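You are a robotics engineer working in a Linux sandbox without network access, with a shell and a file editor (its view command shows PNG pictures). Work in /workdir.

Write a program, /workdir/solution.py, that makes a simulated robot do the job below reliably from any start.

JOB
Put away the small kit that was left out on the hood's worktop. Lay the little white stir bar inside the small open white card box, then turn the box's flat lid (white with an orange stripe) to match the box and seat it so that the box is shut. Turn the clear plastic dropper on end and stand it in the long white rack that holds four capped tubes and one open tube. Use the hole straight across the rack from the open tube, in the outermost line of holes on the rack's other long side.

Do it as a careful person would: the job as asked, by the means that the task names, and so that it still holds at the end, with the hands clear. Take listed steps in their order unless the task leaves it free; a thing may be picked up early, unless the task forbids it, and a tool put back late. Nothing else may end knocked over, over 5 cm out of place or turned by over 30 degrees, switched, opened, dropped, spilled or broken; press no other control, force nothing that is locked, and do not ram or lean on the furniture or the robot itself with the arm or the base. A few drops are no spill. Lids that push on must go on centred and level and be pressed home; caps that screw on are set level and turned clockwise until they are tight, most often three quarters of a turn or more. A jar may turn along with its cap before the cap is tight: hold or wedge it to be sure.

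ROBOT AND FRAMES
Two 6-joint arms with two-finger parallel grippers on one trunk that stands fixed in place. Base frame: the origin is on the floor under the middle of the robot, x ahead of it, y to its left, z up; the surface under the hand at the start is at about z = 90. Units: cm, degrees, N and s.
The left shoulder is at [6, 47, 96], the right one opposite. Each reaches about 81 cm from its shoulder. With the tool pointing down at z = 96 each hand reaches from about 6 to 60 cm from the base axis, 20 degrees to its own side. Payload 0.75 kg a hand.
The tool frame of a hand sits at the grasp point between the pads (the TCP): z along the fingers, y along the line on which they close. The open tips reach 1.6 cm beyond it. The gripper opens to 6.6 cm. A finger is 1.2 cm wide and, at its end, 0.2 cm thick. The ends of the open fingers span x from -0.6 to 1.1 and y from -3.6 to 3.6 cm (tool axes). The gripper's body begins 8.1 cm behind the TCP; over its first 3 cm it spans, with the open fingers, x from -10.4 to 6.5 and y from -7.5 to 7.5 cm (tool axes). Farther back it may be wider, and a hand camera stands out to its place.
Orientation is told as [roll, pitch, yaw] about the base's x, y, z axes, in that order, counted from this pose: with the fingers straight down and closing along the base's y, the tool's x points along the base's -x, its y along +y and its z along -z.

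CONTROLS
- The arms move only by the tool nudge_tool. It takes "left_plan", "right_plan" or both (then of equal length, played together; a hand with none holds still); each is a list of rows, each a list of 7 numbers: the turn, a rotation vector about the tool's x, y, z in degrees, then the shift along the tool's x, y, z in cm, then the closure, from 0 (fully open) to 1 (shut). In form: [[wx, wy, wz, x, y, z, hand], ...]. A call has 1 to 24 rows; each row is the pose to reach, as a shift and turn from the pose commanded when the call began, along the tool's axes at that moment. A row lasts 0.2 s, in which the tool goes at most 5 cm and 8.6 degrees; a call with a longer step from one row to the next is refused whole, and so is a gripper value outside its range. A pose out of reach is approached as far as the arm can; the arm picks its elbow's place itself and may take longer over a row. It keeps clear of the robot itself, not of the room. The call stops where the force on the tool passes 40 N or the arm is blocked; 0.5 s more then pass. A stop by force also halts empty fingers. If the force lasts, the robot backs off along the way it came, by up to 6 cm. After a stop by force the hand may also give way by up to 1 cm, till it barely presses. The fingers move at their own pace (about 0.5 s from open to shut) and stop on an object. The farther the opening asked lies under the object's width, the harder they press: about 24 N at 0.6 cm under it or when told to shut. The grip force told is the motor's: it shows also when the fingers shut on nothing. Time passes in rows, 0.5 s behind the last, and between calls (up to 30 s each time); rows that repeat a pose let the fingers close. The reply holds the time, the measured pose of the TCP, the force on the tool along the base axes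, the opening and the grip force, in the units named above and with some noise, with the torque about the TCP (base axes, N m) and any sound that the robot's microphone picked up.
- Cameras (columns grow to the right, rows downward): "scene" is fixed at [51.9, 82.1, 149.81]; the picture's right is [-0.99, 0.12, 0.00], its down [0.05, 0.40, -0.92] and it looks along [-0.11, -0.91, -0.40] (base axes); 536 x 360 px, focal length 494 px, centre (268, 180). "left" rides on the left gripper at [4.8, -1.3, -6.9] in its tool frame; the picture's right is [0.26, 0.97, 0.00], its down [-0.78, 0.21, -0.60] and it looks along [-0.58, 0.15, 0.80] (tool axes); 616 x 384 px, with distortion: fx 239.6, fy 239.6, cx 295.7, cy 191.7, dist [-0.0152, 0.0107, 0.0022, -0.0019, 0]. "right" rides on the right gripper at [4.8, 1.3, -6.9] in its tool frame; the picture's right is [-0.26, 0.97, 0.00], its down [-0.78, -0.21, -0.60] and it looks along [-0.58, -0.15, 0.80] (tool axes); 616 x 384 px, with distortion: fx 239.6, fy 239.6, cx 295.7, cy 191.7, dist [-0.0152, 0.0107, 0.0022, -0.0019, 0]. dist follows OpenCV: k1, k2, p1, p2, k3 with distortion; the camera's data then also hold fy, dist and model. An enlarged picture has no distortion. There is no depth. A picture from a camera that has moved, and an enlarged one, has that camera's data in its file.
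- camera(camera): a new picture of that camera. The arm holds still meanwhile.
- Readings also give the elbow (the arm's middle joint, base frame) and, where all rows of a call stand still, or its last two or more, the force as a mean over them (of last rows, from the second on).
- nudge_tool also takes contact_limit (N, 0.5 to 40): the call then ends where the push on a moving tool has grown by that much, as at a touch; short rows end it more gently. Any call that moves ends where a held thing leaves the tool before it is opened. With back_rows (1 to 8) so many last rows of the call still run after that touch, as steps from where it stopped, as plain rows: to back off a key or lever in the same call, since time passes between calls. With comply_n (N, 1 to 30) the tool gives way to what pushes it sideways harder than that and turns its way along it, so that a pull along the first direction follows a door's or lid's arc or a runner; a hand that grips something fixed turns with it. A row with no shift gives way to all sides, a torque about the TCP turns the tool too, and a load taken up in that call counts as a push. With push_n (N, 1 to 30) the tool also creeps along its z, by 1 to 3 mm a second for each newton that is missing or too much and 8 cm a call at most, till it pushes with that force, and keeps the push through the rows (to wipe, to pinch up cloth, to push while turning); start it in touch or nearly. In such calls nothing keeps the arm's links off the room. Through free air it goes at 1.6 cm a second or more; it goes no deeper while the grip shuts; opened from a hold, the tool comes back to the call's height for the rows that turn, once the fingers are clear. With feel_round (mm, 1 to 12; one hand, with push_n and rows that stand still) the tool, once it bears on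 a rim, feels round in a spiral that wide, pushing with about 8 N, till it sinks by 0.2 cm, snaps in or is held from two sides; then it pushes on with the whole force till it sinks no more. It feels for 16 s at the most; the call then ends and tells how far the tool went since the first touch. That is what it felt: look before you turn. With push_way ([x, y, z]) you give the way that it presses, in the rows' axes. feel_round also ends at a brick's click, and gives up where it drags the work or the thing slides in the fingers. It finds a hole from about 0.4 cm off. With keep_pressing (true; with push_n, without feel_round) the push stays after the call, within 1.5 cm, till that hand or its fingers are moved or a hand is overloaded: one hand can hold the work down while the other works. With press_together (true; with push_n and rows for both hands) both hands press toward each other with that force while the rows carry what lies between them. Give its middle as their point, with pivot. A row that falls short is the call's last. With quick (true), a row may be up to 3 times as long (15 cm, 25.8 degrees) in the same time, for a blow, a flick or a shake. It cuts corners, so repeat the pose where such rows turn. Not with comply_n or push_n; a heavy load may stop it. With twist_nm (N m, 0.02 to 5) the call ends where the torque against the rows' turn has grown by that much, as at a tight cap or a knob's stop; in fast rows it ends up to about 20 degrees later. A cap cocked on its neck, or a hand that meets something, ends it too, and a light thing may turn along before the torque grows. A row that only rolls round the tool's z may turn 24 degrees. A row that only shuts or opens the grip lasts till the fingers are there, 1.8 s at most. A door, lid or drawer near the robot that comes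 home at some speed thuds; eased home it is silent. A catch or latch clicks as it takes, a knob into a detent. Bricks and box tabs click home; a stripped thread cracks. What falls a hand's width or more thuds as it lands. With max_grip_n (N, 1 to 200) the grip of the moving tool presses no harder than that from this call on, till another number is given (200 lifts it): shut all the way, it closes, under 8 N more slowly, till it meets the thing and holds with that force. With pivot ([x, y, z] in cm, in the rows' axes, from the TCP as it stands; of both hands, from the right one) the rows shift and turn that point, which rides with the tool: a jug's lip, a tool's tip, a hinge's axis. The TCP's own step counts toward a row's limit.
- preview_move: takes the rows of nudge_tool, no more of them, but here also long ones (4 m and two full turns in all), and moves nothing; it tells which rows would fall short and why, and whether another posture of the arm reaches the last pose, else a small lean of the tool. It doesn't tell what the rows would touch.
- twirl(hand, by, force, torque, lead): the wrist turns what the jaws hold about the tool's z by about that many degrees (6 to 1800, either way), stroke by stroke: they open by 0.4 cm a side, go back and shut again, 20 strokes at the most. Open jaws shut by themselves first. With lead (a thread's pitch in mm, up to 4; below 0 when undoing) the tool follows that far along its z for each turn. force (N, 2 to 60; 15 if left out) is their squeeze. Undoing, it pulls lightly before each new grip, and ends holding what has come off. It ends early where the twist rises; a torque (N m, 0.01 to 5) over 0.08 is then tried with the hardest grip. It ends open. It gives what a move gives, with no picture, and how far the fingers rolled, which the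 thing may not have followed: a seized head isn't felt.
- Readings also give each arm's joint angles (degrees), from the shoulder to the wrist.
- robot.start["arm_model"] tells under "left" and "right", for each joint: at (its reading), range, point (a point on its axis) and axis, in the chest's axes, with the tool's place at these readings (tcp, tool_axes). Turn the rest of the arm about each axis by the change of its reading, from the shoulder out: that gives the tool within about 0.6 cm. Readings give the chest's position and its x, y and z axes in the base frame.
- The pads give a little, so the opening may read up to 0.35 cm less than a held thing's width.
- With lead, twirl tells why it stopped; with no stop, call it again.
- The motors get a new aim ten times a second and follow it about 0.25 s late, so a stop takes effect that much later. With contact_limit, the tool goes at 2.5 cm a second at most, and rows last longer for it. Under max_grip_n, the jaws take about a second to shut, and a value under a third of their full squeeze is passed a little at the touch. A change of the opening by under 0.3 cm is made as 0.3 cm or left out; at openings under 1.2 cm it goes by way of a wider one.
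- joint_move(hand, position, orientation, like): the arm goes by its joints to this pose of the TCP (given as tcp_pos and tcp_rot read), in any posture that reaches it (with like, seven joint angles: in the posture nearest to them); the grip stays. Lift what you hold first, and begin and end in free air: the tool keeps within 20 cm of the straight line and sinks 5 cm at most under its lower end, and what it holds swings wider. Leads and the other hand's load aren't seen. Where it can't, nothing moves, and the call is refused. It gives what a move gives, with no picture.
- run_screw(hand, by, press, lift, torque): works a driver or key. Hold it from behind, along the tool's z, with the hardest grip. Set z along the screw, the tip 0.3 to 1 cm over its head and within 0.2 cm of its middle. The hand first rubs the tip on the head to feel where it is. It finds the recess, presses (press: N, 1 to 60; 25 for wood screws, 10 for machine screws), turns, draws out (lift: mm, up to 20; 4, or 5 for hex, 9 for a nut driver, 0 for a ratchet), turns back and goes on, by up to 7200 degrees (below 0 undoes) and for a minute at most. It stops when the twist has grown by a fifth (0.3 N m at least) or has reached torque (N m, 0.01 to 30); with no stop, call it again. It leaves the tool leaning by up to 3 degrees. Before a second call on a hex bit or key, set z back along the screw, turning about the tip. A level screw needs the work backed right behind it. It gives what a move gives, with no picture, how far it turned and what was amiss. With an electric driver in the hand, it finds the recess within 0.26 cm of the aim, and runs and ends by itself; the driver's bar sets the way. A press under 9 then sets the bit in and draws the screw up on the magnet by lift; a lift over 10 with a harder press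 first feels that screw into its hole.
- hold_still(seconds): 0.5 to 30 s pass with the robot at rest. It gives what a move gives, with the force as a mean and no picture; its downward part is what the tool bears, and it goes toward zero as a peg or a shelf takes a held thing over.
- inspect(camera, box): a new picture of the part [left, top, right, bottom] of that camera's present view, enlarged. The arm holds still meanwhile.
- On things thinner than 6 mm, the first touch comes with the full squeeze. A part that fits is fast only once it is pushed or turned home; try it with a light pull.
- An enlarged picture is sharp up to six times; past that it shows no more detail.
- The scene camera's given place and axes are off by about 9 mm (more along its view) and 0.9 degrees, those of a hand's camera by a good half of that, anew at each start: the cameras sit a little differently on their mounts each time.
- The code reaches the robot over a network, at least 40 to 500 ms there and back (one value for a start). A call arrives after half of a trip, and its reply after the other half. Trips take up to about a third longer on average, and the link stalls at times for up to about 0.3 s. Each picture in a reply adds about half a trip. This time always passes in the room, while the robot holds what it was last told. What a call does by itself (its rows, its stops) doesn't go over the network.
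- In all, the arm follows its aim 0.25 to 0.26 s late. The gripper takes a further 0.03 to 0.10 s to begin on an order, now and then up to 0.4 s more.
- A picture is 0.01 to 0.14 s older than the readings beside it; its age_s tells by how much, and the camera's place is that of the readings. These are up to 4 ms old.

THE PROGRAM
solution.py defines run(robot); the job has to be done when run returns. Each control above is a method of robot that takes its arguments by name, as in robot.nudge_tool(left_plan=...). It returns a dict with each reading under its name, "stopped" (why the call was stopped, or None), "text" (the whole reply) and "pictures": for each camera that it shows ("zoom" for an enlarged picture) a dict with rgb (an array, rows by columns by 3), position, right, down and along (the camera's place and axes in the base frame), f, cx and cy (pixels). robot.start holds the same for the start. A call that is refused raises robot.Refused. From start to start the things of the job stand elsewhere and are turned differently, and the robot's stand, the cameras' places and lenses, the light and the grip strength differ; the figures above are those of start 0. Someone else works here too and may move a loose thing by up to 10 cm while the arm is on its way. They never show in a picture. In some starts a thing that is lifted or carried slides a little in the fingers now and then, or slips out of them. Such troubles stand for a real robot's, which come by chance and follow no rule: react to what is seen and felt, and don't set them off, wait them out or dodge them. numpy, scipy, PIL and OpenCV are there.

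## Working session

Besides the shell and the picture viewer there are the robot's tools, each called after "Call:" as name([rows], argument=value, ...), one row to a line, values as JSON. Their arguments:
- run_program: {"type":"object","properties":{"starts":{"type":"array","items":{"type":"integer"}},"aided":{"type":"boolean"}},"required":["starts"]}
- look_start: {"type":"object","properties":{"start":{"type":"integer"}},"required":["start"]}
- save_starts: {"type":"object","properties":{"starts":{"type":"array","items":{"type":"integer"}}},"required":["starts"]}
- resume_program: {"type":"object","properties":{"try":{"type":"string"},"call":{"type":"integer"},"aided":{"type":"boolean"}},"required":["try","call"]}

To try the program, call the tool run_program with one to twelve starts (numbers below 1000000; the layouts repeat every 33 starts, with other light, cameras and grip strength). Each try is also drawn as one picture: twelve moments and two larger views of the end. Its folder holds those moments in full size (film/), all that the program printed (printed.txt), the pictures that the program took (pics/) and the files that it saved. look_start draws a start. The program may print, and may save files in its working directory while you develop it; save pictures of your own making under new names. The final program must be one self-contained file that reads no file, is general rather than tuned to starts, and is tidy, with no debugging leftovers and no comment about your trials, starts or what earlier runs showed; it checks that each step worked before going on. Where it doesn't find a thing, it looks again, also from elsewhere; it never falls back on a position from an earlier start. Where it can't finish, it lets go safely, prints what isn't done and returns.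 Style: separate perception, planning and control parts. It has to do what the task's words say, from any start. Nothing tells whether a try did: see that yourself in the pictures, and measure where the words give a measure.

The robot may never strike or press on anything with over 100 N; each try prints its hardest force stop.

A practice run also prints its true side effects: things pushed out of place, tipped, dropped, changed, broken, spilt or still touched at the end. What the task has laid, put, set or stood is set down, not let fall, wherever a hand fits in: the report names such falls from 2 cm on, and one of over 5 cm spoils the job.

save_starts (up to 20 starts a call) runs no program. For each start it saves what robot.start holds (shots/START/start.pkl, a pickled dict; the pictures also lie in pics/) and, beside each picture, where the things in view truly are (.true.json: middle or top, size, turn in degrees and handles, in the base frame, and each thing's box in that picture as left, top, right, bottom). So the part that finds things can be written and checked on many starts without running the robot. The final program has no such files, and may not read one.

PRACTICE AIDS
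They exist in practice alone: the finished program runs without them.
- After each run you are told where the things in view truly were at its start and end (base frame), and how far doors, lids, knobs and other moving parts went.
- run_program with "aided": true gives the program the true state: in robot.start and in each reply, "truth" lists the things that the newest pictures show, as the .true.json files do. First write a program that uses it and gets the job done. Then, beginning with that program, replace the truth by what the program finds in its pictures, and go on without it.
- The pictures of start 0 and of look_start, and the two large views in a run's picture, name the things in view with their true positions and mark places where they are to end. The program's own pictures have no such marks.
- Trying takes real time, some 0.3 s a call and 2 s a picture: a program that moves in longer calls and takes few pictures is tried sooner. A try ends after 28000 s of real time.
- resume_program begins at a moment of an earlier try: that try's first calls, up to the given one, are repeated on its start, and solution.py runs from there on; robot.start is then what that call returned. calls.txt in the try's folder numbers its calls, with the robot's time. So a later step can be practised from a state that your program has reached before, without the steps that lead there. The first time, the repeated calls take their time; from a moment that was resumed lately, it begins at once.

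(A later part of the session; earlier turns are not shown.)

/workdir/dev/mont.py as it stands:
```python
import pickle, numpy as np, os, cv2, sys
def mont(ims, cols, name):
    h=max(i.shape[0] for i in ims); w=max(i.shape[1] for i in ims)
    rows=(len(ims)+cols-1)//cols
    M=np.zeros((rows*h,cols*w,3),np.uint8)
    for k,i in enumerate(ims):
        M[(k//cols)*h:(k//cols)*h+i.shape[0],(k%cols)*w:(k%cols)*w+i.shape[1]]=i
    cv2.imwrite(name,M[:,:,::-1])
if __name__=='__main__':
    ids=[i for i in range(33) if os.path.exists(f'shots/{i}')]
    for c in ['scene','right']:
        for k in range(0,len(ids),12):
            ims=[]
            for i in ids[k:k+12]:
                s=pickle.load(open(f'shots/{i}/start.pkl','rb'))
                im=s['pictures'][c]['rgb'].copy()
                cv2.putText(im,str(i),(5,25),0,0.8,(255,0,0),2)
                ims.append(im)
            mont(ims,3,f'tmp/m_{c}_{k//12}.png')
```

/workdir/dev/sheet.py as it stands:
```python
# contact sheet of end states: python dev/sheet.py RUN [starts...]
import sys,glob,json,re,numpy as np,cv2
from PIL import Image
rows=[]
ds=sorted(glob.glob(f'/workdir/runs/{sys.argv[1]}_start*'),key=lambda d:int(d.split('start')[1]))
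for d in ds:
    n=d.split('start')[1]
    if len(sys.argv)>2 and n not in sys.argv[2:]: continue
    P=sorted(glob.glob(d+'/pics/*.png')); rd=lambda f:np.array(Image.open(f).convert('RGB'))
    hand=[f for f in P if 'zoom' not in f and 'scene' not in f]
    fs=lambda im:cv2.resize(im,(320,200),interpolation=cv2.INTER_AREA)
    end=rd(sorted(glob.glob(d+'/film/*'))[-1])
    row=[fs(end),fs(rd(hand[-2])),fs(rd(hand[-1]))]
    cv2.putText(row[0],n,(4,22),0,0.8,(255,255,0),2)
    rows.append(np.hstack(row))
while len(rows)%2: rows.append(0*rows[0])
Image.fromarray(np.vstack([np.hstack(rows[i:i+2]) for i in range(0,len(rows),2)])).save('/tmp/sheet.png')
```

View /tmp/sheet.png

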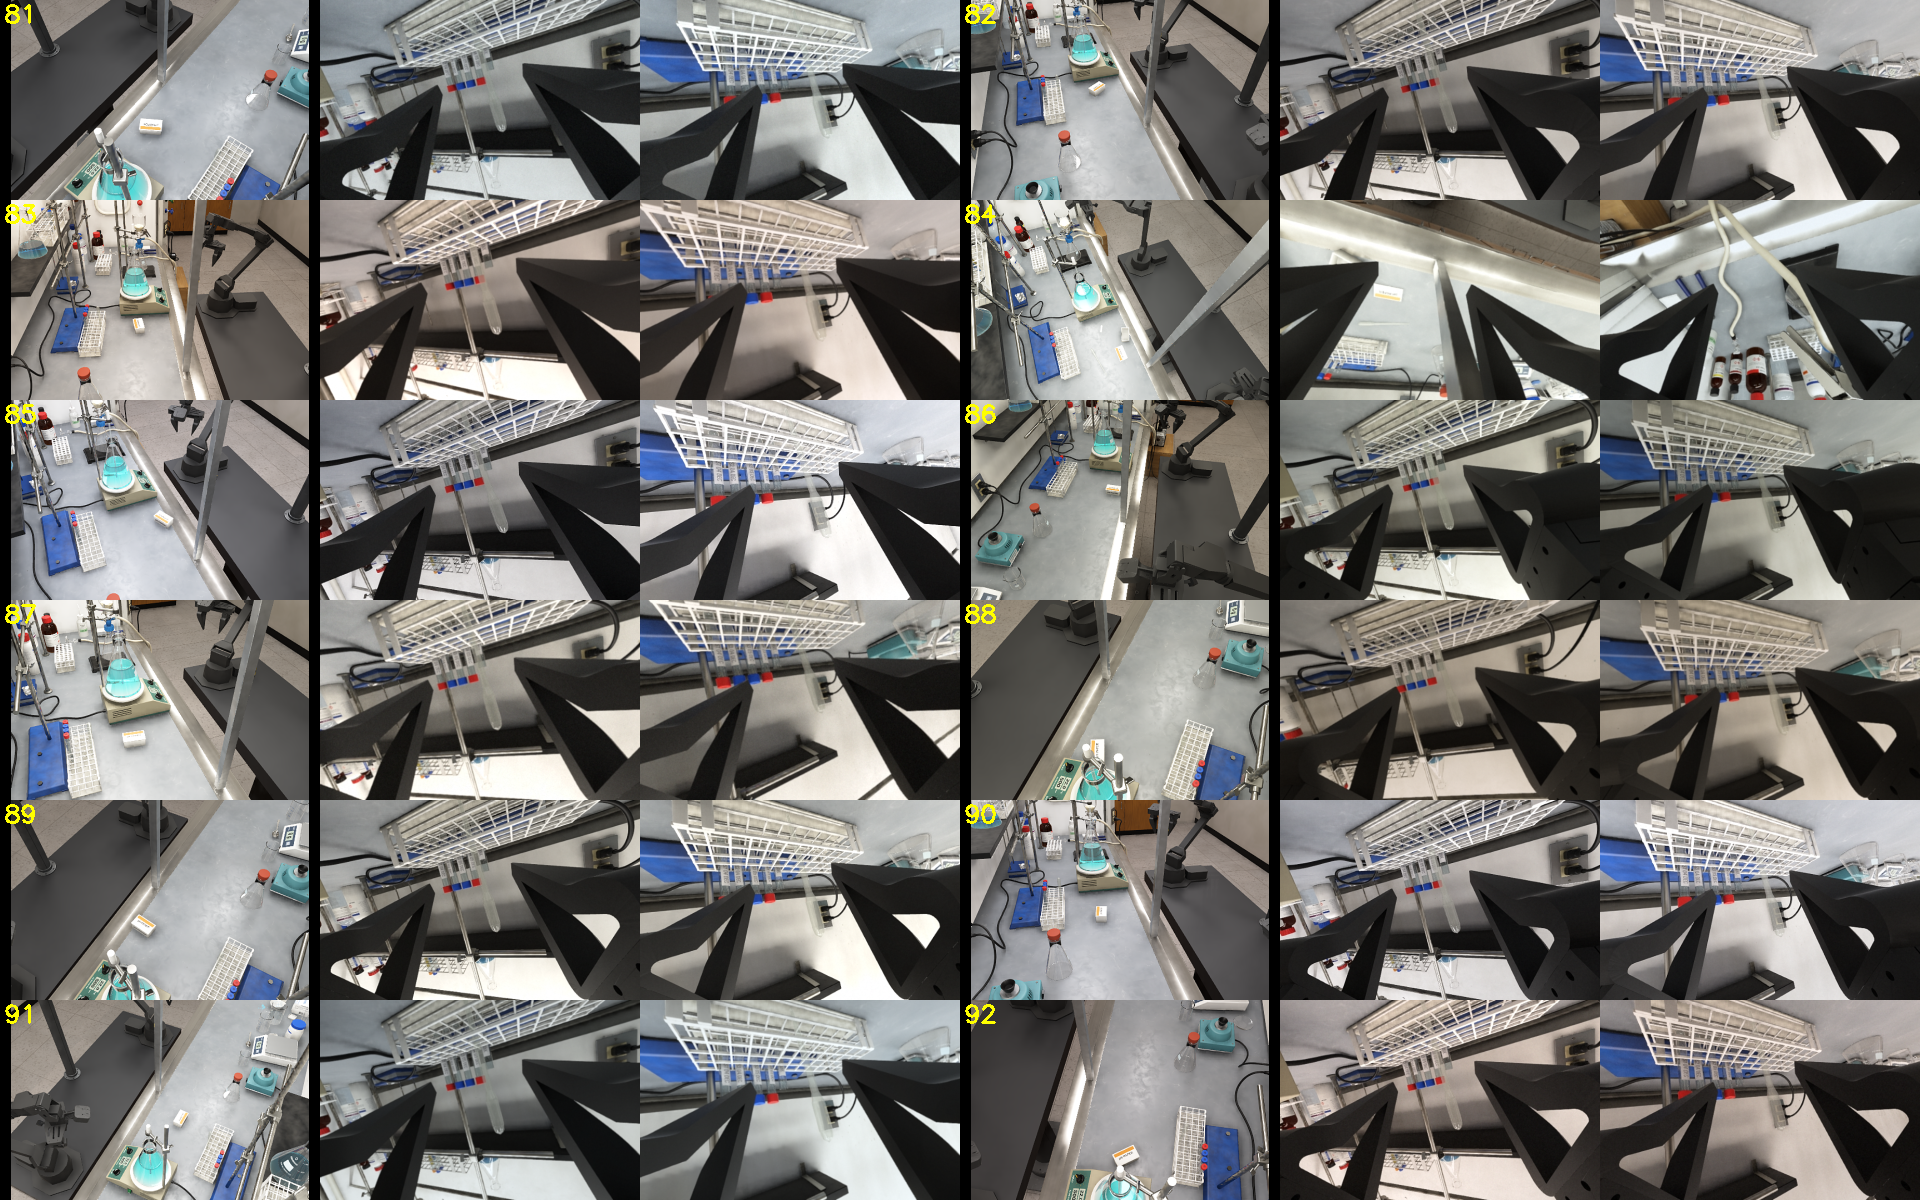

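Call:
run_program(starts=[95,96,97,98,99,100,101,102,103,104,105,106], aided=false)

```text
start 95: the program ran to its end; ended at 595 s after 262 calls; force stops 0; side effects: none; picture: runs/051_start95/film.png
truly, at the start (base frame, cm): stir bar middle [38.5, -6.1, 90.5], turned -174.0 degrees; indicator paper box middle [48.7, -5.4, 91.3], turned 56.0 degrees; dropper middle [55.7, -3.2, 90.7], turned 87.0 degrees; sample rack front hole top [65.2, -6.5, 90.5], turned -92.0 degrees; heat knob middle [37.9, -21.5, 96.6], turned to 0.0 degrees (shut 0.0, open 270.0); box lid middle [43.0, 5.0, 90.1], turned -90.0 degrees; stir knob middle [37.9, -31.0, 96.6], turned to 90.0 degrees (shut 0.0, open 270.0); large flask middle [49.8, -26.0, 110.1], turned -104.0 degrees; thermometer middle [49.8, -26.4, 116.6], turned -135.0 degrees; hotplate stirrer middle [46.3, -26.2, 115.0], turned -90.0 degrees; rubber stopper middle [66.0, 27.0, 103.7], turned -60.0 degrees
truly, at the end (base frame, cm): stir bar middle [43.5, -9.2, 90.9], turned 33.0 degrees; indicator paper box middle [43.5, -9.3, 91.3], turned 32.0 degrees; dropper middle [64.4, -5.7, 98.2], turned -84.0 degrees; sample rack front hole top [65.1, -6.3, 90.5], turned -92.0 degrees; stir knob middle [37.9, -31.0, 96.6], turned to 90.0 degrees (shut 0.0, open 270.0); heat knob middle [37.9, -21.5, 96.6], turned to 0.0 degrees (shut 0.0, open 270.0); hotplate power switch middle [44.9, -34.3, 92.9], turned to 11.0 degrees (shut -11.0, open 11.0); large flask middle [49.8, -26.0, 110.1], turned -104.0 degrees; thermometer middle [49.8, -26.4, 116.6], turned -135.0 degrees; funnel clamp middle [43.7, -67.1, 111.0], turned -131.0 degrees; funnel adaptor middle [46.2, -64.3, 107.9], turned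 -131.0 degrees; stand clamp jaw middle [47.7, -62.4, 110.9], turned to 0.3 degrees (shut 0.0, open 55.0); filter funnel middle [46.5, -63.8, 118.7], turned -104.0 degrees; hotplate stirrer middle [46.3, -26.2, 115.0], turned -90.0 degrees; filter flask middle [46.9, -63.6, 99.6], turned -131.0 degrees; retort stand middle [47.9, -61.5, 121.0], turned -90.0 degrees
truly, parts that move: heat knob turns from 0 (shut) to 270 (open) degrees: 0 at the start, 0 to 0 on the way, 0 at the end; stir knob turns from 0 (shut) to 270 (open) degrees: 90 at the start, 90 to 90 on the way, 90 at the end; stand clamp jaw turns from 0 (shut) to 55 (open) degrees: 0.3 at the start, 0.3 to 0.3 on the way, 0.3 at the end; hotplate power switch turns from -11 (shut) to 11 (open) degrees: 11 at the start, 11 to 11 on the way, 11 at the end
Trying again: the dropper does not stand upright in its hole.

start 96: the program ran to its end; ended at 361 s after 214 calls; force stops 0; side effects: none; picture: runs/051_start96/film.png
truly, at the start (base frame, cm): stir bar middle [40.3, -16.9, 90.5], turned -25.0 degrees; indicator paper box middle [39.2, -9.5, 91.3], turned -7.0 degrees; dropper middle [49.9, -12.5, 90.7], turned 99.0 degrees; sample rack front hole top [65.2, -11.5, 90.5], turned -92.0 degrees; heat knob middle [37.9, -26.5, 96.6], turned to 0.0 degrees (shut 0.0, open 270.0); thermometer middle [49.8, -31.4, 116.6], turned -135.0 degrees; large flask middle [49.8, -31.0, 110.1], turned -104.0 degrees; stir knob middle [37.9, -36.0, 96.6], turned to 90.0 degrees (shut 0.0, open 270.0); hotplate stirrer middle [46.3, -31.2, 115.0], turned -90.0 degrees; box lid middle [43.0, 0.0, 90.1], turned -90.0 degrees; small beaker middle [65.0, 46.0, 93.6], turned -125.0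 degrees; teaspoon middle [63.5, 65.5, 90.7], turned -84.0 degrees; battery balance tare key middle [70.1, 54.0, 93.6], slid to -0.0 (shut 0.0, open 0.2); rubber stopper middle [66.0, 22.0, 103.7], turned -60.0 degrees; small flask middle [66.0, 22.0, 96.8], turned -60.0 degrees; mixer cup middle [77.0, 35.0, 100.0], slid to -0.0 (shut 0.0, open 0.4)
truly, at the end (base frame, cm): indicator paper box middle [39.1, -9.5, 91.3], turned -7.0 degrees; dropper middle [64.5, -10.8, 98.2], turned -98.0 degrees; sample rack front hole top [65.2, -11.5, 90.5], turned -92.0 degrees; stir knob middle [37.9, -36.0, 96.6], turned to 90.0 degrees (shut 0.0, open 270.0); heat knob middle [37.9, -26.5, 96.6], turned to 0.0 degrees (shut 0.0, open 270.0); hotplate power switch middle [44.9, -39.3, 92.9], turned to 11.0 degrees (shut -11.0, open 11.0); large flask middle [49.8, -31.0, 110.1], turned -104.0 degrees; thermometer middle [49.8, -31.4, 116.6], turned -135.0 degrees; hotplate stirrer middle [46.3, -31.2, 115.0], turned -90.0 degrees; box lid middle [39.1, -9.5, 92.9], turned -7.0 degrees; filter flask middle [46.9, -68.6, 99.6], turned -131.0 degrees
truly, parts that move: heat knob turns from 0 (shut) to 270 (open) degrees: 0 at the start, 0 to 0 on the way, 0 at the end; stir knob turns from 0 (shut) to 270 (open) degrees: 90 at the start, 90 to 90 on the way, 90 at the end; battery balance tare key slides from 0 (shut) to 2 (open) mm: -0 at the start, -0 to -0 on the way, -0 at the end; mixer cup slides from 0 (shut) to 4 (open) mm: -0 at the start, -0 to -0 on the way, -0 at the end; hotplate power switch turns from -11 (shut) to 11 (open) degrees: 11 at the start, 11 to 11 on the way, 11 at the end

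start 97: the program ran to its end; ended at 492 s after 259 calls; force stops 0; side effects: none; picture: runs/051_start97/film.png
truly, at the start (base frame, cm): stir bar middle [34.1, -9.0, 90.5], turned 164.0 degrees; indicator paper box middle [32.6, 6.1, 91.4], turned 76.0 degrees; dropper middle [47.9, 0.2, 90.7], turned -124.0 degrees; sample rack front hole top [60.2, -1.5, 90.5], turned -92.0 degrees; heat knob middle [32.9, -16.5, 96.6], turned to 0.0 degrees (shut 0.0, open 270.0); large flask middle [44.8, -21.0, 110.1], turned -104.0 degrees; thermometer middle [44.8, -21.4, 116.6], turned -135.0 degrees; stir knob middle [32.9, -26.0, 96.6], turned to 90.0 degrees (shut 0.0, open 270.0); box lid middle [38.0, 10.0, 90.1], turned -90.0 degrees; hotplate stirrer middle [41.3, -21.2, 115.0], turned -90.0 degrees; tube cap middle [65.7, -9.3, 99.9], turned -115.0 degrees; tube cap middle [65.8, -7.4, 99.9], turned -70.0 degrees; tube cap middle [65.8, -5.5, 99.9], turned -105.0 degrees; tube cap middle [65.9, -3.6, 99.9], turned -120.0 degrees; sample tube middle [65.7, -9.3, 95.3], turned -115.0 degrees; sample tube middle [65.8, -7.4, 95.3], turned -70.0 degrees
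truly, at the end (base frame, cm): stir bar middle [32.6, 2.8, 90.9], turned -102.0 degrees; indicator paper box middle [32.6, 2.7, 91.4], turned 77.0 degrees; dropper middle [59.6, -0.8, 98.3], turned -106.0 degrees; sample rack front hole top [60.2, -1.4, 90.5], turned -92.0 degrees; stir knob middle [32.9, -26.0, 96.6], turned to 90.0 degrees (shut 0.0, open 270.0); funnel clamp middle [38.7, -62.1, 111.0], turned -131.0 degrees; funnel adaptor middle [41.2, -59.3, 107.9], turned -131.0 degrees; heat knob middle [32.9, -16.5, 96.6], turned to 0.0 degrees (shut 0.0, open 270.0); stand clamp jaw middle [42.7, -57.4, 110.9], turned to 0.3 degrees (shut 0.0, open 55.0); hotplate power switch middle [39.9, -29.3, 92.9], turned to 11.0 degrees (shut -11.0, open 11.0); filter funnel middle [41.5, -58.8, 118.7], turned -104.0 degrees; large flask middle [44.8, -21.0, 110.1], turned -104.0 degrees; thermometer middle [44.8, -21.4, 116.6], turned -135.0 degrees; filter flask middle [41.9, -58.6, 99.6], turned -131.0 degrees; hotplate stirrer middle [41.3, -21.2, 115.0], turned -90.0 degrees; retort stand middle [42.9, -56.5, 121.0], turned -90.0 degrees
truly, parts that move: heat knob turns from 0 (shut) to 270 (open) degrees: 0 at the start, 0 to 0 on the way, 0 at the end; stir knob turns from 0 (shut) to 270 (open) degrees: 90 at the start, 90 to 90 on the way, 90 at the end; stand clamp jaw turns from 0 (shut) to 55 (open) degrees: 0.3 at the start, 0.3 to 0.3 on the way, 0.3 at the end; hotplate power switch turns from -11 (shut) to 11 (open) degrees: 11 at the start, 11 to 11 on the way, 11 at the end

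start 98: the program ran to its end; ended at 468 s after 252 calls; force stops 0; side effects: none; picture: runs/051_start98/film.png
truly, at the start (base frame, cm): stir bar middle [37.8, 29.7, 90.5], turned 109.0 degrees; indicator paper box middle [40.6, 39.8, 91.3], turned -175.0 degrees; dropper middle [48.9, 35.7, 90.7], turned -95.0 degrees; sample rack front hole top [60.2, 38.5, 90.5], turned -92.0 degrees; heat knob middle [32.9, 23.5, 96.6], turned to 0.0 degrees (shut 0.0, open 270.0); pump plug middle [19.1, -60.5, 98.5], turned -117.0 degrees; box lid middle [38.0, 50.0, 90.1], turned -90.0 degrees; large flask middle [44.8, 19.0, 110.1], turned -104.0 degrees; pliers handle middle [36.3, -46.7, 90.6], turned to 0.0 degrees (shut 0.0, open 24.0); spout cap middle [51.5, -51.4, 103.2], turned -172.0 degrees; pliers middle [37.4, -44.0, 90.7], turned 178.0 degrees; thermometer middle [44.8, 18.6, 116.6], turned -135.0 degrees; funnel clamp middle [38.7, -22.1, 111.0], turned -131.0 degrees; white wipe middle [39.2, -53.6, 90.1], its own corners [[33.6, -50.9, 90.1], [33.9, -50.9, 90.2], [44.8, -51.2, 90.2], [44.5, -51.2, 90.1]], 55% lying open; spare hose middle [33.1, -36.2, 89.1]; hotplate stirrer middle [41.3, 18.8, 115.0], turned -90.0 degrees
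truly, at the end (base frame, cm): indicator paper box middle [40.6, 39.8, 91.3], turned -175.0 degrees; dropper middle [59.6, 39.2, 98.3], turned -106.0 degrees; sample rack front hole top [60.2, 38.7, 90.5], turned -92.0 degrees; cold water valve middle [18.0, -60.1, 113.5], turned to 180.0 degrees (shut 0.0, open 180.0); pump plug middle [19.1, -60.5, 98.5], turned -117.0 degrees; pliers handle middle [36.3, -46.7, 90.6], turned to 0.0 degrees (shut 0.0, open 24.0); pliers middle [37.4, -44.0, 90.7], turned 178.0 degrees; heat knob middle [32.9, 23.5, 96.6], turned to 0.0 degrees (shut 0.0, open 270.0); spare hose middle [33.1, -36.2, 89.1]; white wipe middle [39.2, -53.6, 90.1], its own corners [[33.6, -50.9, 90.1], [33.9, -50.9, 90.2], [44.8, -51.2, 90.2], [44.5, -51.2, 90.1]], 55% lying open; box lid middle [40.6, 39.8, 92.9], turned 6.0 degrees; extension lead plug middle [20.7, -78.0, 101.5], turned -90.0 degrees; spare lead plug middle [20.7, -78.0, 97.5], turned -90.0 degrees; funnel clamp middle [38.7, -22.1, 111.0], turned -131.0 degrees; stir knob middle [32.9, 14.0, 96.6], turned to 90.0 degrees (shut 0.0, open 270.0); spout cap middle [51.5, -51.4, 103.2], turned -172.0 degrees
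truly, parts that move: heat knob turns from 0 (shut) to 270 (open) degrees: 0 at the start, 0 to 0 on the way, 0 at the end; pliers handle turns from 0 (shut) to 24 (open) degrees: 0 at the start, 0 to 0 on the way, 0 at the end; stir knob turns from 0 (shut) to 270 (open) degrees: 90 at the start, 90 to 90 on the way, 90 at the end; cold water valve turns from 0 (shut) to 180 (open) degrees: 180 at the start, 180 to 180 on the way, 180 at the end; nitrogen valve turns from 0 (shut) to 180 (open) degrees: -0 at the start, -0 to -0 on the way, -0 at the end
Trying again: a move was cut short (stopped in row 6 (left hand): the held thing left the tool; the commanded pose is now the measured one).
Trying again: a move was cut short (stopped in row 11 (left hand): the held thing left the tool; the commanded pose is now the measured one).

start 99: the program ran to its end; ended at 434 s after 213 calls; force stops 0; side effects: none; picture: runs/051_start99/film.png
truly, at the start (base frame, cm): stir bar middle [40.9, -21.4, 90.5], turned -82.0 degrees; indicator paper box middle [48.1, -19.7, 91.3], turned -141.0 degrees; dropper middle [55.0, -13.0, 90.7], turned -90.0 degrees; sample rack front hole top [65.2, -16.5, 90.5], turned -92.0 degrees; heat knob middle [37.9, -31.5, 96.6], turned to 0.0 degrees (shut 0.0, open 270.0); large flask middle [49.8, -36.0, 110.1], turned -104.0 degrees; thermometer middle [49.8, -36.4, 116.6], turned -135.0 degrees; stir knob middle [37.9, -41.0, 96.6], turned to 90.0 degrees (shut 0.0, open 270.0); hotplate stirrer middle [46.3, -36.2, 115.0], turned -90.0 degrees; small beaker middle [65.0, 41.0, 93.6], turned -125.0 degrees; box lid middle [43.0, -5.0, 90.1], turned -90.0 degrees; teaspoon middle [63.5, 60.5, 90.7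], turned -84.0 degrees; battery balance tare key middle [70.1, 49.0, 93.6], slid to -0.0 (shut 0.0, open 0.2); tube cap middle [70.7, -24.3, 99.9], turned -115.0 degrees; tube cap middle [70.8, -22.4, 99.9], turned -70.0 degrees; tube cap middle [70.8, -20.5, 99.9], turned -105.0 degrees
truly, at the end (base frame, cm): indicator paper box middle [48.2, -19.6, 91.3], turned -141.0 degrees; dropper middle [64.6, -15.8, 98.3], turned -109.0 degrees; sample rack front hole top [65.2, -16.3, 90.5], turned -92.0 degrees; stir knob middle [37.9, -41.0, 96.6], turned to 90.0 degrees (shut 0.0, open 270.0); heat knob middle [37.9, -31.5, 96.6], turned to 0.0 degrees (shut 0.0, open 270.0); large flask middle [49.8, -36.0, 110.1], turned -104.0 degrees; thermometer middle [49.8, -36.4, 116.6], turned -135.0 degrees; hotplate stirrer middle [46.3, -36.2, 115.0], turned -90.0 degrees; funnel adaptor middle [46.2, -74.3, 107.9], turned -131.0 degrees; box lid middle [48.2, -19.6, 92.9], turned -141.0 degrees; filter funnel middle [46.5, -73.8, 118.7], turned -104.0 degrees; funnel clamp middle [43.7, -77.1, 111.0], turned -131.0 degrees
truly, parts that move: heat knob turns from 0 (shut) to 270 (open) degrees: 0 at the start, 0 to 0 on the way, 0 at the end; stir knob turns from 0 (shut) to 270 (open) degrees: 90 at the start, 90 to 90 on the way, 90 at the end; battery balance tare key slides from 0 (shut) to 2 (open) mm: -0 at the start, -0 to -0 on the way, -0 at the end

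start 100: the program ran to its end; ended at 297 s after 180 calls; force stops 0; side effects: none; picture: runs/051_start100/film.png
truly, at the start (base frame, cm): stir bar middle [36.7, -6.6, 90.5], turned -83.0 degrees; indicator paper box middle [47.9, -13.3, 91.3], turned -154.0 degrees; dropper middle [45.1, 0.0, 90.7], turned 95.0 degrees; sample rack front hole top [60.2, -11.5, 90.5], turned -92.0 degrees; large flask middle [44.8, -31.0, 110.1], turned -104.0 degrees; heat knob middle [32.9, -26.5, 96.6], turned to 0.0 degrees (shut 0.0, open 270.0); thermometer middle [44.8, -31.4, 116.6], turned -135.0 degrees; stir knob middle [32.9, -36.0, 96.6], turned to 90.0 degrees (shut 0.0, open 270.0); hotplate stirrer middle [41.3, -31.2, 115.0], turned -90.0 degrees; small beaker middle [60.0, 46.0, 93.6], turned -125.0 degrees; battery balance tare key middle [65.1, 54.1, 93.6], slid to -0.0 (shut 0.0, open 0.2); teaspoon middle [58.5, 65.5, 90.7], turned -84.0 degrees; rubber stopper middle [61.0, 22.0, 103.7], turned -60.0 degrees; box lid middle [38.0, 0.0, 90.1], turned -90.0 degrees; mixer switch middle [65.1, 32.6, 92.9], turned to -11.0 degrees (shut -11.0, open 11.0); tube cap middle [65.7, -19.3, 99.9], turned -115.0 degrees
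truly, at the end (base frame, cm): indicator paper box middle [48.0, -13.1, 91.3], turned -154.0 degrees; dropper middle [59.4, -10.6, 98.2], turned -75.0 degrees; sample rack front hole top [60.2, -11.4, 90.5], turned -92.0 degrees; stir knob middle [32.9, -36.0, 96.6], turned to 90.0 degrees (shut 0.0, open 270.0); heat knob middle [32.9, -26.5, 96.6], turned to 0.0 degrees (shut 0.0, open 270.0); hotplate power switch middle [39.9, -39.2, 92.9], turned to 11.0 degrees (shut -11.0, open 11.0); large flask middle [44.8, -31.0, 110.1], turned -104.0 degrees; thermometer middle [44.8, -31.4, 116.6], turned -135.0 degrees; hotplate stirrer middle [41.3, -31.2, 115.0], turned -90.0 degrees; funnel clamp middle [38.7, -72.1, 111.0], turned -131.0 degrees; filter flask middle [41.9, -68.6, 99.6], turned -131.0 degrees; retort stand middle [42.9, -66.5, 121.0], turned -90.0 degrees
truly, parts that move: heat knob turns from 0 (shut) to 270 (open) degrees: 0 at the start, 0 to 0 on the way, 0 at the end; stir knob turns from 0 (shut) to 270 (open) degrees: 90 at the start, 90 to 90 on the way, 90 at the end; battery balance tare key slides from 0 (shut) to 2 (open) mm: -0 at the start, -0 to -0 on the way, -0 at the end; mixer switch turns from -11 (shut) to 11 (open) degrees: -11 at the start, -11 to -11 on the way, -11 at the end; hotplate power switch turns from -11 (shut) to 11 (open) degrees: 11 at the start, 11 to 11 on the way, 11 at the end

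start 101: the program ran to its end; ended at 482 s after 273 calls; force stops 0; side effects: none; picture: runs/051_start101/film.png
truly, at the start (base frame, cm): stir bar middle [42.5, -24.3, 90.5], turned 31.0 degrees; indicator paper box middle [33.3, -12.7, 91.4], turned 163.0 degrees; dropper middle [48.0, -13.3, 90.7], turned 56.0 degrees; sample rack front hole top [60.2, -16.5, 90.5], turned -92.0 degrees; large flask middle [44.8, -36.0, 110.1], turned -104.0 degrees; heat knob middle [32.9, -31.5, 96.6], turned to 0.0 degrees (shut 0.0, open 270.0); stir knob middle [32.9, -41.0, 96.6], turned to 90.0 degrees (shut 0.0, open 270.0); hotplate stirrer middle [41.3, -36.2, 115.0], turned -90.0 degrees; box lid middle [38.0, -5.0, 90.1], turned -90.0 degrees; small beaker middle [60.0, 41.0, 93.6], turned -125.0 degrees; tube cap middle [65.7, -24.3, 99.9], turned -115.0 degrees; teaspoon middle [58.5, 60.5, 90.7], turned -84.0 degrees; tube cap middle [65.8, -22.4, 99.9], turned -70.0 degrees; tube cap middle [65.8, -20.5, 99.9], turned -105.0 degrees; tube cap middle [65.9, -18.6, 99.9], turned -120.0 degrees; battery balance tare key middle [65.1, 49.0, 93.6], slid to -0.0 (shut 0.0, open 0.2)
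truly, at the end (base frame, cm): indicator paper box middle [37.4, -16.2, 91.3], turned 162.0 degrees; dropper middle [59.3, -15.7, 98.2], turned -57.0 degrees; sample rack front hole top [60.2, -16.5, 90.5], turned -92.0 degrees; stir knob middle [32.9, -41.0, 96.6], turned to 90.0 degrees (shut 0.0, open 270.0); heat knob middle [32.9, -31.5, 96.6], turned to 0.0 degrees (shut 0.0, open 270.0); large flask middle [44.8, -36.0, 110.1], turned -104.0 degrees; hotplate power switch middle [39.9, -44.3, 92.9], turned to 11.0 degrees (shut -11.0, open 11.0); hotplate stirrer middle [41.3, -36.2, 115.0], turned -90.0 degrees; box lid middle [37.4, -16.2, 92.9], turned -18.0 degrees; filter flask middle [41.9, -73.6, 99.6], turned -131.0 degrees; retort stand middle [42.9, -71.5, 121.0], turned -90.0 degrees
truly, parts that move: heat knob turns from 0 (shut) to 270 (open) degrees: 0 at the start, 0 to 0 on the way, 0 at the end; stir knob turns from 0 (shut) to 270 (open) degrees: 90 at the start, 90 to 90 on the way, 90 at the end; battery balance tare key slides from 0 (shut) to 2 (open) mm: -0 at the start, -0 to -0 on the way, -0 at the end; hotplate power switch turns from -11 (shut) to 11 (open) degrees: 11 at the start, 11 to 11 on the way, 11 at the end
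Trying again: a move was cut short (stopped in row 5 (right hand): the held thing left the tool; the commanded pose is now the measured one).
Trying again: a move was cut short (stopped in row 7 (right hand): the held thing left the tool; the commanded pose is now the measured one).

start 102: the program ran to its end; ended at 424 s after 205 calls; force stops 0; side effects: none; picture: runs/051_start102/film.png
truly, at the start (base frame, cm): stir bar middle [41.7, -25.5, 90.5], turned -17.0 degrees; indicator paper box middle [42.8, -10.6, 91.3], turned -180.0 degrees; dropper middle [39.3, -15.5, 90.7], turned 2.0 degrees; sample rack front hole top [60.2, -16.5, 90.5], turned -92.0 degrees; large flask middle [44.8, -36.0, 110.1], turned -104.0 degrees; heat knob middle [32.9, -31.5, 96.6], turned to 0.0 degrees (shut 0.0, open 270.0); stir knob middle [32.9, -41.0, 96.6], turned to 90.0 degrees (shut 0.0, open 270.0); hotplate stirrer middle [41.3, -36.2, 115.0], turned -90.0 degrees; small beaker middle [60.0, 41.0, 93.6], turned -125.0 degrees; teaspoon middle [58.5, 60.5, 90.7], turned -84.0 degrees; battery balance tare key middle [65.1, 49.0, 93.6], slid to -0.0 (shut 0.0, open 0.2); box lid middle [38.0, -5.0, 90.1], turned -90.0 degrees; tube cap middle [65.7, -24.3, 99.9], turned -115.0 degrees; tube cap middle [65.8, -22.4, 99.9], turned -70.0 degrees; tube cap middle [65.8, -20.5, 99.9], turned -105.0 degrees; tube cap middle [65.9, -18.6, 99.9], turned -120.0 degrees
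truly, at the end (base frame, cm): indicator paper box middle [42.8, -10.5, 91.3], turned -178.0 degrees; dropper middle [59.4, -15.7, 98.2], turned -86.0 degrees; sample rack front hole top [60.1, -16.4, 90.5], turned -92.0 degrees; stir knob middle [32.9, -41.0, 96.6], turned to 90.0 degrees (shut 0.0, open 270.0); heat knob middle [32.9, -31.5, 96.6], turned to 0.0 degrees (shut 0.0, open 270.0); large flask middle [44.8, -36.0, 110.1], turned -104.0 degrees; hotplate stirrer middle [41.3, -36.2, 115.0], turned -90.0 degrees; filter flask middle [41.9, -73.6, 99.6], turned -131.0 degrees; retort stand middle [42.9, -71.5, 121.0], turned -90.0 degrees
truly, parts that move: heat knob turns from 0 (shut) to 270 (open) degrees: 0 at the start, 0 to 0 on the way, 0 at the end; stir knob turns from 0 (shut) to 270 (open) degrees: 90 at the start, 90 to 90 on the way, 90 at the end; battery balance tare key slides from 0 (shut) to 2 (open) mm: -0 at the start, -0 to -0 on the way, -0 at the end

start 103: the program ran to its end; ended at 425 s after 231 calls; force stops 0; side effects: none; picture: runs/051_start103/film.png
truly, at the start (base frame, cm): stir bar middle [47.1, -18.7, 90.5], turned 174.0 degrees; indicator paper box middle [46.5, -8.7, 91.3], turned 61.0 degrees; dropper middle [57.3, -9.8, 90.7], turned -95.0 degrees; sample rack front hole top [70.2, -11.5, 90.5], turned -92.0 degrees; heat knob middle [42.9, -26.5, 96.6], turned to 0.0 degrees (shut 0.0, open 270.0); stir knob middle [42.9, -36.0, 96.6], turned to 90.0 degrees (shut 0.0, open 270.0); large flask middle [54.8, -31.0, 110.1], turned -104.0 degrees; thermometer middle [54.8, -31.4, 116.6], turned -135.0 degrees; hotplate stirrer middle [51.3, -31.2, 115.0], turned -90.0 degrees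; box lid middle [48.0, 0.0, 90.1], turned -90.0 degrees; tube cap middle [75.7, -19.3, 99.9], turned -115.0 degrees; tube cap middle [75.8, -17.4, 99.9], turned -70.0 degrees
truly, at the end (base frame, cm): indicator paper box middle [46.6, -8.6, 91.3], turned 60.0 degrees; dropper middle [69.4, -10.8, 98.2], turned -86.0 degrees; sample rack front hole top [70.2, -11.4, 90.5], turned -92.0 degrees; stir knob middle [42.9, -36.0, 96.6], turned to 90.0 degrees (shut 0.0, open 270.0); heat knob middle [42.9, -26.5, 96.6], turned to 0.0 degrees (shut 0.0, open 270.0); hotplate power switch middle [49.9, -39.2, 92.9], turned to 11.0 degrees (shut -11.0, open 11.0); large flask middle [54.8, -31.0, 110.1], turned -104.0 degrees; thermometer middle [54.8, -31.4, 116.6], turned -135.0 degrees; hotplate stirrer middle [51.3, -31.2, 115.0], turned -90.0 degrees; funnel adaptor middle [51.2, -69.3, 107.9], turned -131.0 degrees
truly, parts that move: heat knob turns from 0 (shut) to 270 (open) degrees: 0 at the start, 0 to 0 on the way, 0 at the end; stir knob turns from 0 (shut) to 270 (open) degrees: 90 at the start, 90 to 90 on the way, 90 at the end; stand clamp jaw turns from 0 (shut) to 55 (open) degrees: 0.3 at the start, 0.3 to 0.3 on the way, 0.3 at the end; hotplate power switch turns from -11 (shut) to 11 (open) degrees: 11 at the start, 11 to 11 on the way, 11 at the end

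start 104: the program ran to its end; ended at 381 s after 196 calls; force stops 0; side effects: none; picture: runs/051_start104/film.png
truly, at the start (base frame, cm): stir bar middle [31.8, -6.6, 90.5], turned -151.0 degrees; indicator paper box middle [38.7, -1.4, 91.3], turned -94.0 degrees; dropper middle [47.1, -2.9, 90.7], turned -66.0 degrees; sample rack front hole top [60.2, -1.5, 90.5], turned -92.0 degrees; heat knob middle [32.9, -16.5, 96.6], turned to 0.0 degrees (shut 0.0, open 270.0); stir knob middle [32.9, -26.0, 96.6], turned to 90.0 degrees (shut 0.0, open 270.0); large flask middle [44.8, -21.0, 110.1], turned -104.0 degrees; thermometer middle [44.8, -21.4, 116.6], turned -135.0 degrees; hotplate stirrer middle [41.3, -21.2, 115.0], turned -90.0 degrees; box lid middle [38.0, 10.0, 90.1], turned -90.0 degrees; rubber stopper middle [61.0, 32.0, 103.7], turned -60.0 degrees; small flask middle [61.0, 32.0, 96.8], turned -60.0 degrees; tube cap middle [65.9, -3.6, 99.9], turned -120.0 degrees; sample rack middle [63.1, -0.7, 92.6], turned -92.0 degrees; tube cap middle [65.8, -5.5, 99.9], turned -105.0 degrees; blank tube middle [65.9, -1.7, 94.5], turned -90.0 degrees
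truly, at the end (base frame, cm): indicator paper box middle [38.9, -1.3, 91.3], turned -94.0 degrees; dropper middle [59.8, -0.7, 98.3], turned -103.0 degrees; sample rack front hole top [60.2, -1.3, 90.5], turned -92.0 degrees; stir knob middle [32.9, -26.0, 96.6], turned to 90.0 degrees (shut 0.0, open 270.0); funnel clamp middle [38.7, -62.1, 111.0], turned -131.0 degrees; funnel adaptor middle [41.2, -59.3, 107.9], turned -131.0 degrees; heat knob middle [32.9, -16.5, 96.6], turned to 0.0 degrees (shut 0.0, open 270.0); stand clamp jaw middle [42.7, -57.4, 110.9], turned to 0.3 degrees (shut 0.0, open 55.0); hotplate power switch middle [39.9, -29.2, 92.9], turned to 11.0 degrees (shut -11.0, open 11.0); filter funnel middle [41.5, -58.7, 118.7], turned -104.0 degrees; large flask middle [44.8, -21.0, 110.1], turned -104.0 degrees; thermometer middle [44.8, -21.4, 116.6], turned -135.0 degrees; filter flask middle [41.9, -58.6, 99.6], turned -131.0 degrees; hotplate stirrer middle [41.3, -21.2, 115.0], turned -90.0 degrees; retort stand middle [42.9, -56.5, 121.0], turned -90.0 degrees
truly, parts that move: heat knob turns from 0 (shut) to 270 (open) degrees: 0 at the start, 0 to 0 on the way, 0 at the end; stir knob turns from 0 (shut) to 270 (open) degrees: 90 at the start, 90 to 90 on the way, 90 at the end; stand clamp jaw turns from 0 (shut) to 55 (open) degrees: 0.3 at the start, 0.3 to 0.3 on the way, 0.3 at the end; stand clamp thumb screw turns from 0 (shut) to 720 (open) degrees: 0 at the start, 0 to 0 on the way, 0 at the end; hotplate power switch turns from -11 (shut) to 11 (open) degrees: 11 at the start, 11 to 11 on the way, 11 at the end

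start 105: the program ran to its end; ended at 415 s after 220 calls; force stops 0; side effects: none; picture: runs/051_start105/film.png
truly, at the start (base frame, cm): stir bar middle [36.1, -11.3, 90.5], turned 89.0 degrees; indicator paper box middle [48.3, -15.3, 91.3], turned 101.0 degrees; dropper middle [55.0, -13.0, 90.7], turned -90.0 degrees; sample rack front hole top [65.2, -16.5, 90.5], turned -92.0 degrees; heat knob middle [37.9, -31.5, 96.6], turned to 0.0 degrees (shut 0.0, open 270.0); thermometer middle [49.8, -36.4, 116.6], turned -135.0 degrees; large flask middle [49.8, -36.0, 110.1], turned -104.0 degrees; stir knob middle [37.9, -41.0, 96.6], turned to 90.0 degrees (shut 0.0, open 270.0); hotplate stirrer middle [46.3, -36.2, 115.0], turned -90.0 degrees; box lid middle [43.0, -5.0, 90.1], turned -90.0 degrees; small beaker middle [65.0, 41.0, 93.6], turned -125.0 degrees; teaspoon middle [63.5, 60.5, 90.7], turned -84.0 degrees
truly, at the end (base frame, cm): indicator paper box middle [48.5, -15.2, 91.3], turned 101.0 degrees; dropper middle [64.8, -15.8, 98.2], turned -117.0 degrees; sample rack front hole top [65.2, -16.5, 90.5], turned -92.0 degrees; stir knob middle [37.9, -41.0, 96.6], turned to 90.0 degrees (shut 0.0, open 270.0); heat knob middle [37.9, -31.5, 96.6], turned to 0.0 degrees (shut 0.0, open 270.0); large flask middle [49.8, -36.0, 110.1], turned -104.0 degrees; thermometer middle [49.8, -36.4, 116.6], turned -135.0 degrees; hotplate stirrer middle [46.3, -36.2, 115.0], turned -90.0 degrees; stand clamp jaw middle [47.7, -72.4, 110.9], turned to 0.3 degrees (shut 0.0, open 55.0); funnel adaptor middle [46.2, -74.3, 107.9], turned -131.0 degrees; filter funnel middle [46.5, -73.7, 118.7], turned -104.0 degrees;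 funnel clamp middle [43.7, -77.1, 111.0], turned -131.0 degrees
truly, parts that move: heat knob turns from 0 (shut) to 270 (open) degrees: 0 at the start, 0 to 0 on the way, 0 at the end; stir knob turns from 0 (shut) to 270 (open) degrees: 90 at the start, 90 to 90 on the way, 90 at the end; stand clamp jaw turns from 0 (shut) to 55 (open) degrees: 0.3 at the start, 0.3 to 0.3 on the way, 0.3 at the end

start 106: the program ran to its end; ended at 366 s after 192 calls; force stops 0; side effects: none; picture: runs/051_start106/film.png
truly, at the start (base frame, cm): stir bar middle [42.0, -23.3, 90.5], turned 19.0 degrees; indicator paper box middle [43.9, -16.0, 91.3], turned -98.0 degrees; dropper middle [51.0, -10.2, 90.7], turned 73.0 degrees; sample rack front hole top [65.2, -16.5, 90.5], turned -92.0 degrees; heat knob middle [37.9, -31.5, 96.6], turned to 0.0 degrees (shut 0.0, open 270.0); large flask middle [49.8, -36.0, 110.1], turned -104.0 degrees; thermometer middle [49.8, -36.4, 116.6], turned -135.0 degrees; stir knob middle [37.9, -41.0, 96.6], turned to 90.0 degrees (shut 0.0, open 270.0); hotplate stirrer middle [46.3, -36.2, 115.0], turned -90.0 degrees; small beaker middle [65.0, 41.0, 93.6], turned -125.0 degrees; box lid middle [43.0, -5.0, 90.1], turned -90.0 degrees; teaspoon middle [63.5, 60.5, 90.7], turned -84.0 degrees; battery balance tare key middle [70.1, 49.1, 93.6], slid to -0.0 (shut 0.0, open 0.2); tube cap middle [70.7, -24.3, 99.9], turned -115.0 degrees; tube cap middle [70.8, -22.4, 99.9], turned -70.0 degrees; tube cap middle [70.8, -20.5, 99.9], turned -105.0 degrees
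truly, at the end (base frame, cm): indicator paper box middle [44.1, -15.8, 91.3], turned -98.0 degrees; dropper middle [64.4, -15.7, 98.2], turned -65.0 degrees; sample rack front hole top [65.2, -16.4, 90.5], turned -92.0 degrees; stir knob middle [37.9, -41.0, 96.6], turned to 90.0 degrees (shut 0.0, open 270.0); heat knob middle [37.9, -31.5, 96.6], turned to 0.0 degrees (shut 0.0, open 270.0); large flask middle [49.8, -36.0, 110.1], turned -104.0 degrees; thermometer middle [49.8, -36.4, 116.6], turned -135.0 degrees; hotplate stirrer middle [46.3, -36.2, 115.0], turned -90.0 degrees; box lid middle [44.1, -15.8, 92.9], turned -98.0 degrees; funnel adaptor middle [46.2, -74.3, 107.9], turned -131.0 degrees
truly, parts that move: heat knob turns from 0 (shut) to 270 (open) degrees: 0 at the start, 0 to 0 on the way, 0 at the end; stir knob turns from 0 (shut) to 270 (open) degrees: 90 at the start, 90 to 90 on the way, 90 at the end; battery balance tare key slides from 0 (shut) to 2 (open) mm: -0 at the start, -0 to -0 on the way, -0 at the end
```

```bash
cd /workdir; python dev/sheet.py 051; python - <<'EOF'
import glob,numpy as np,cv2,sys
sys.path.insert(0,'dev')
from mont import mont
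from PIL import Image
for n in (95,101):
    ims=[]
    for f in sorted(glob.glob(f'runs/051_start{n}/film/*')):
        im=np.array(Image.open(f).convert('RGB')); im=cv2.resize(im,(480,300),interpolation=cv2.INTER_AREA); cv2.putText(im,f.split('/')[-1][:-4],(20,22),0,0.7,(255,255,0),2); ims.append(im)
    mont(ims,4,f'/tmp/f{n}.png')
EOF
```

```text
(no output)
```

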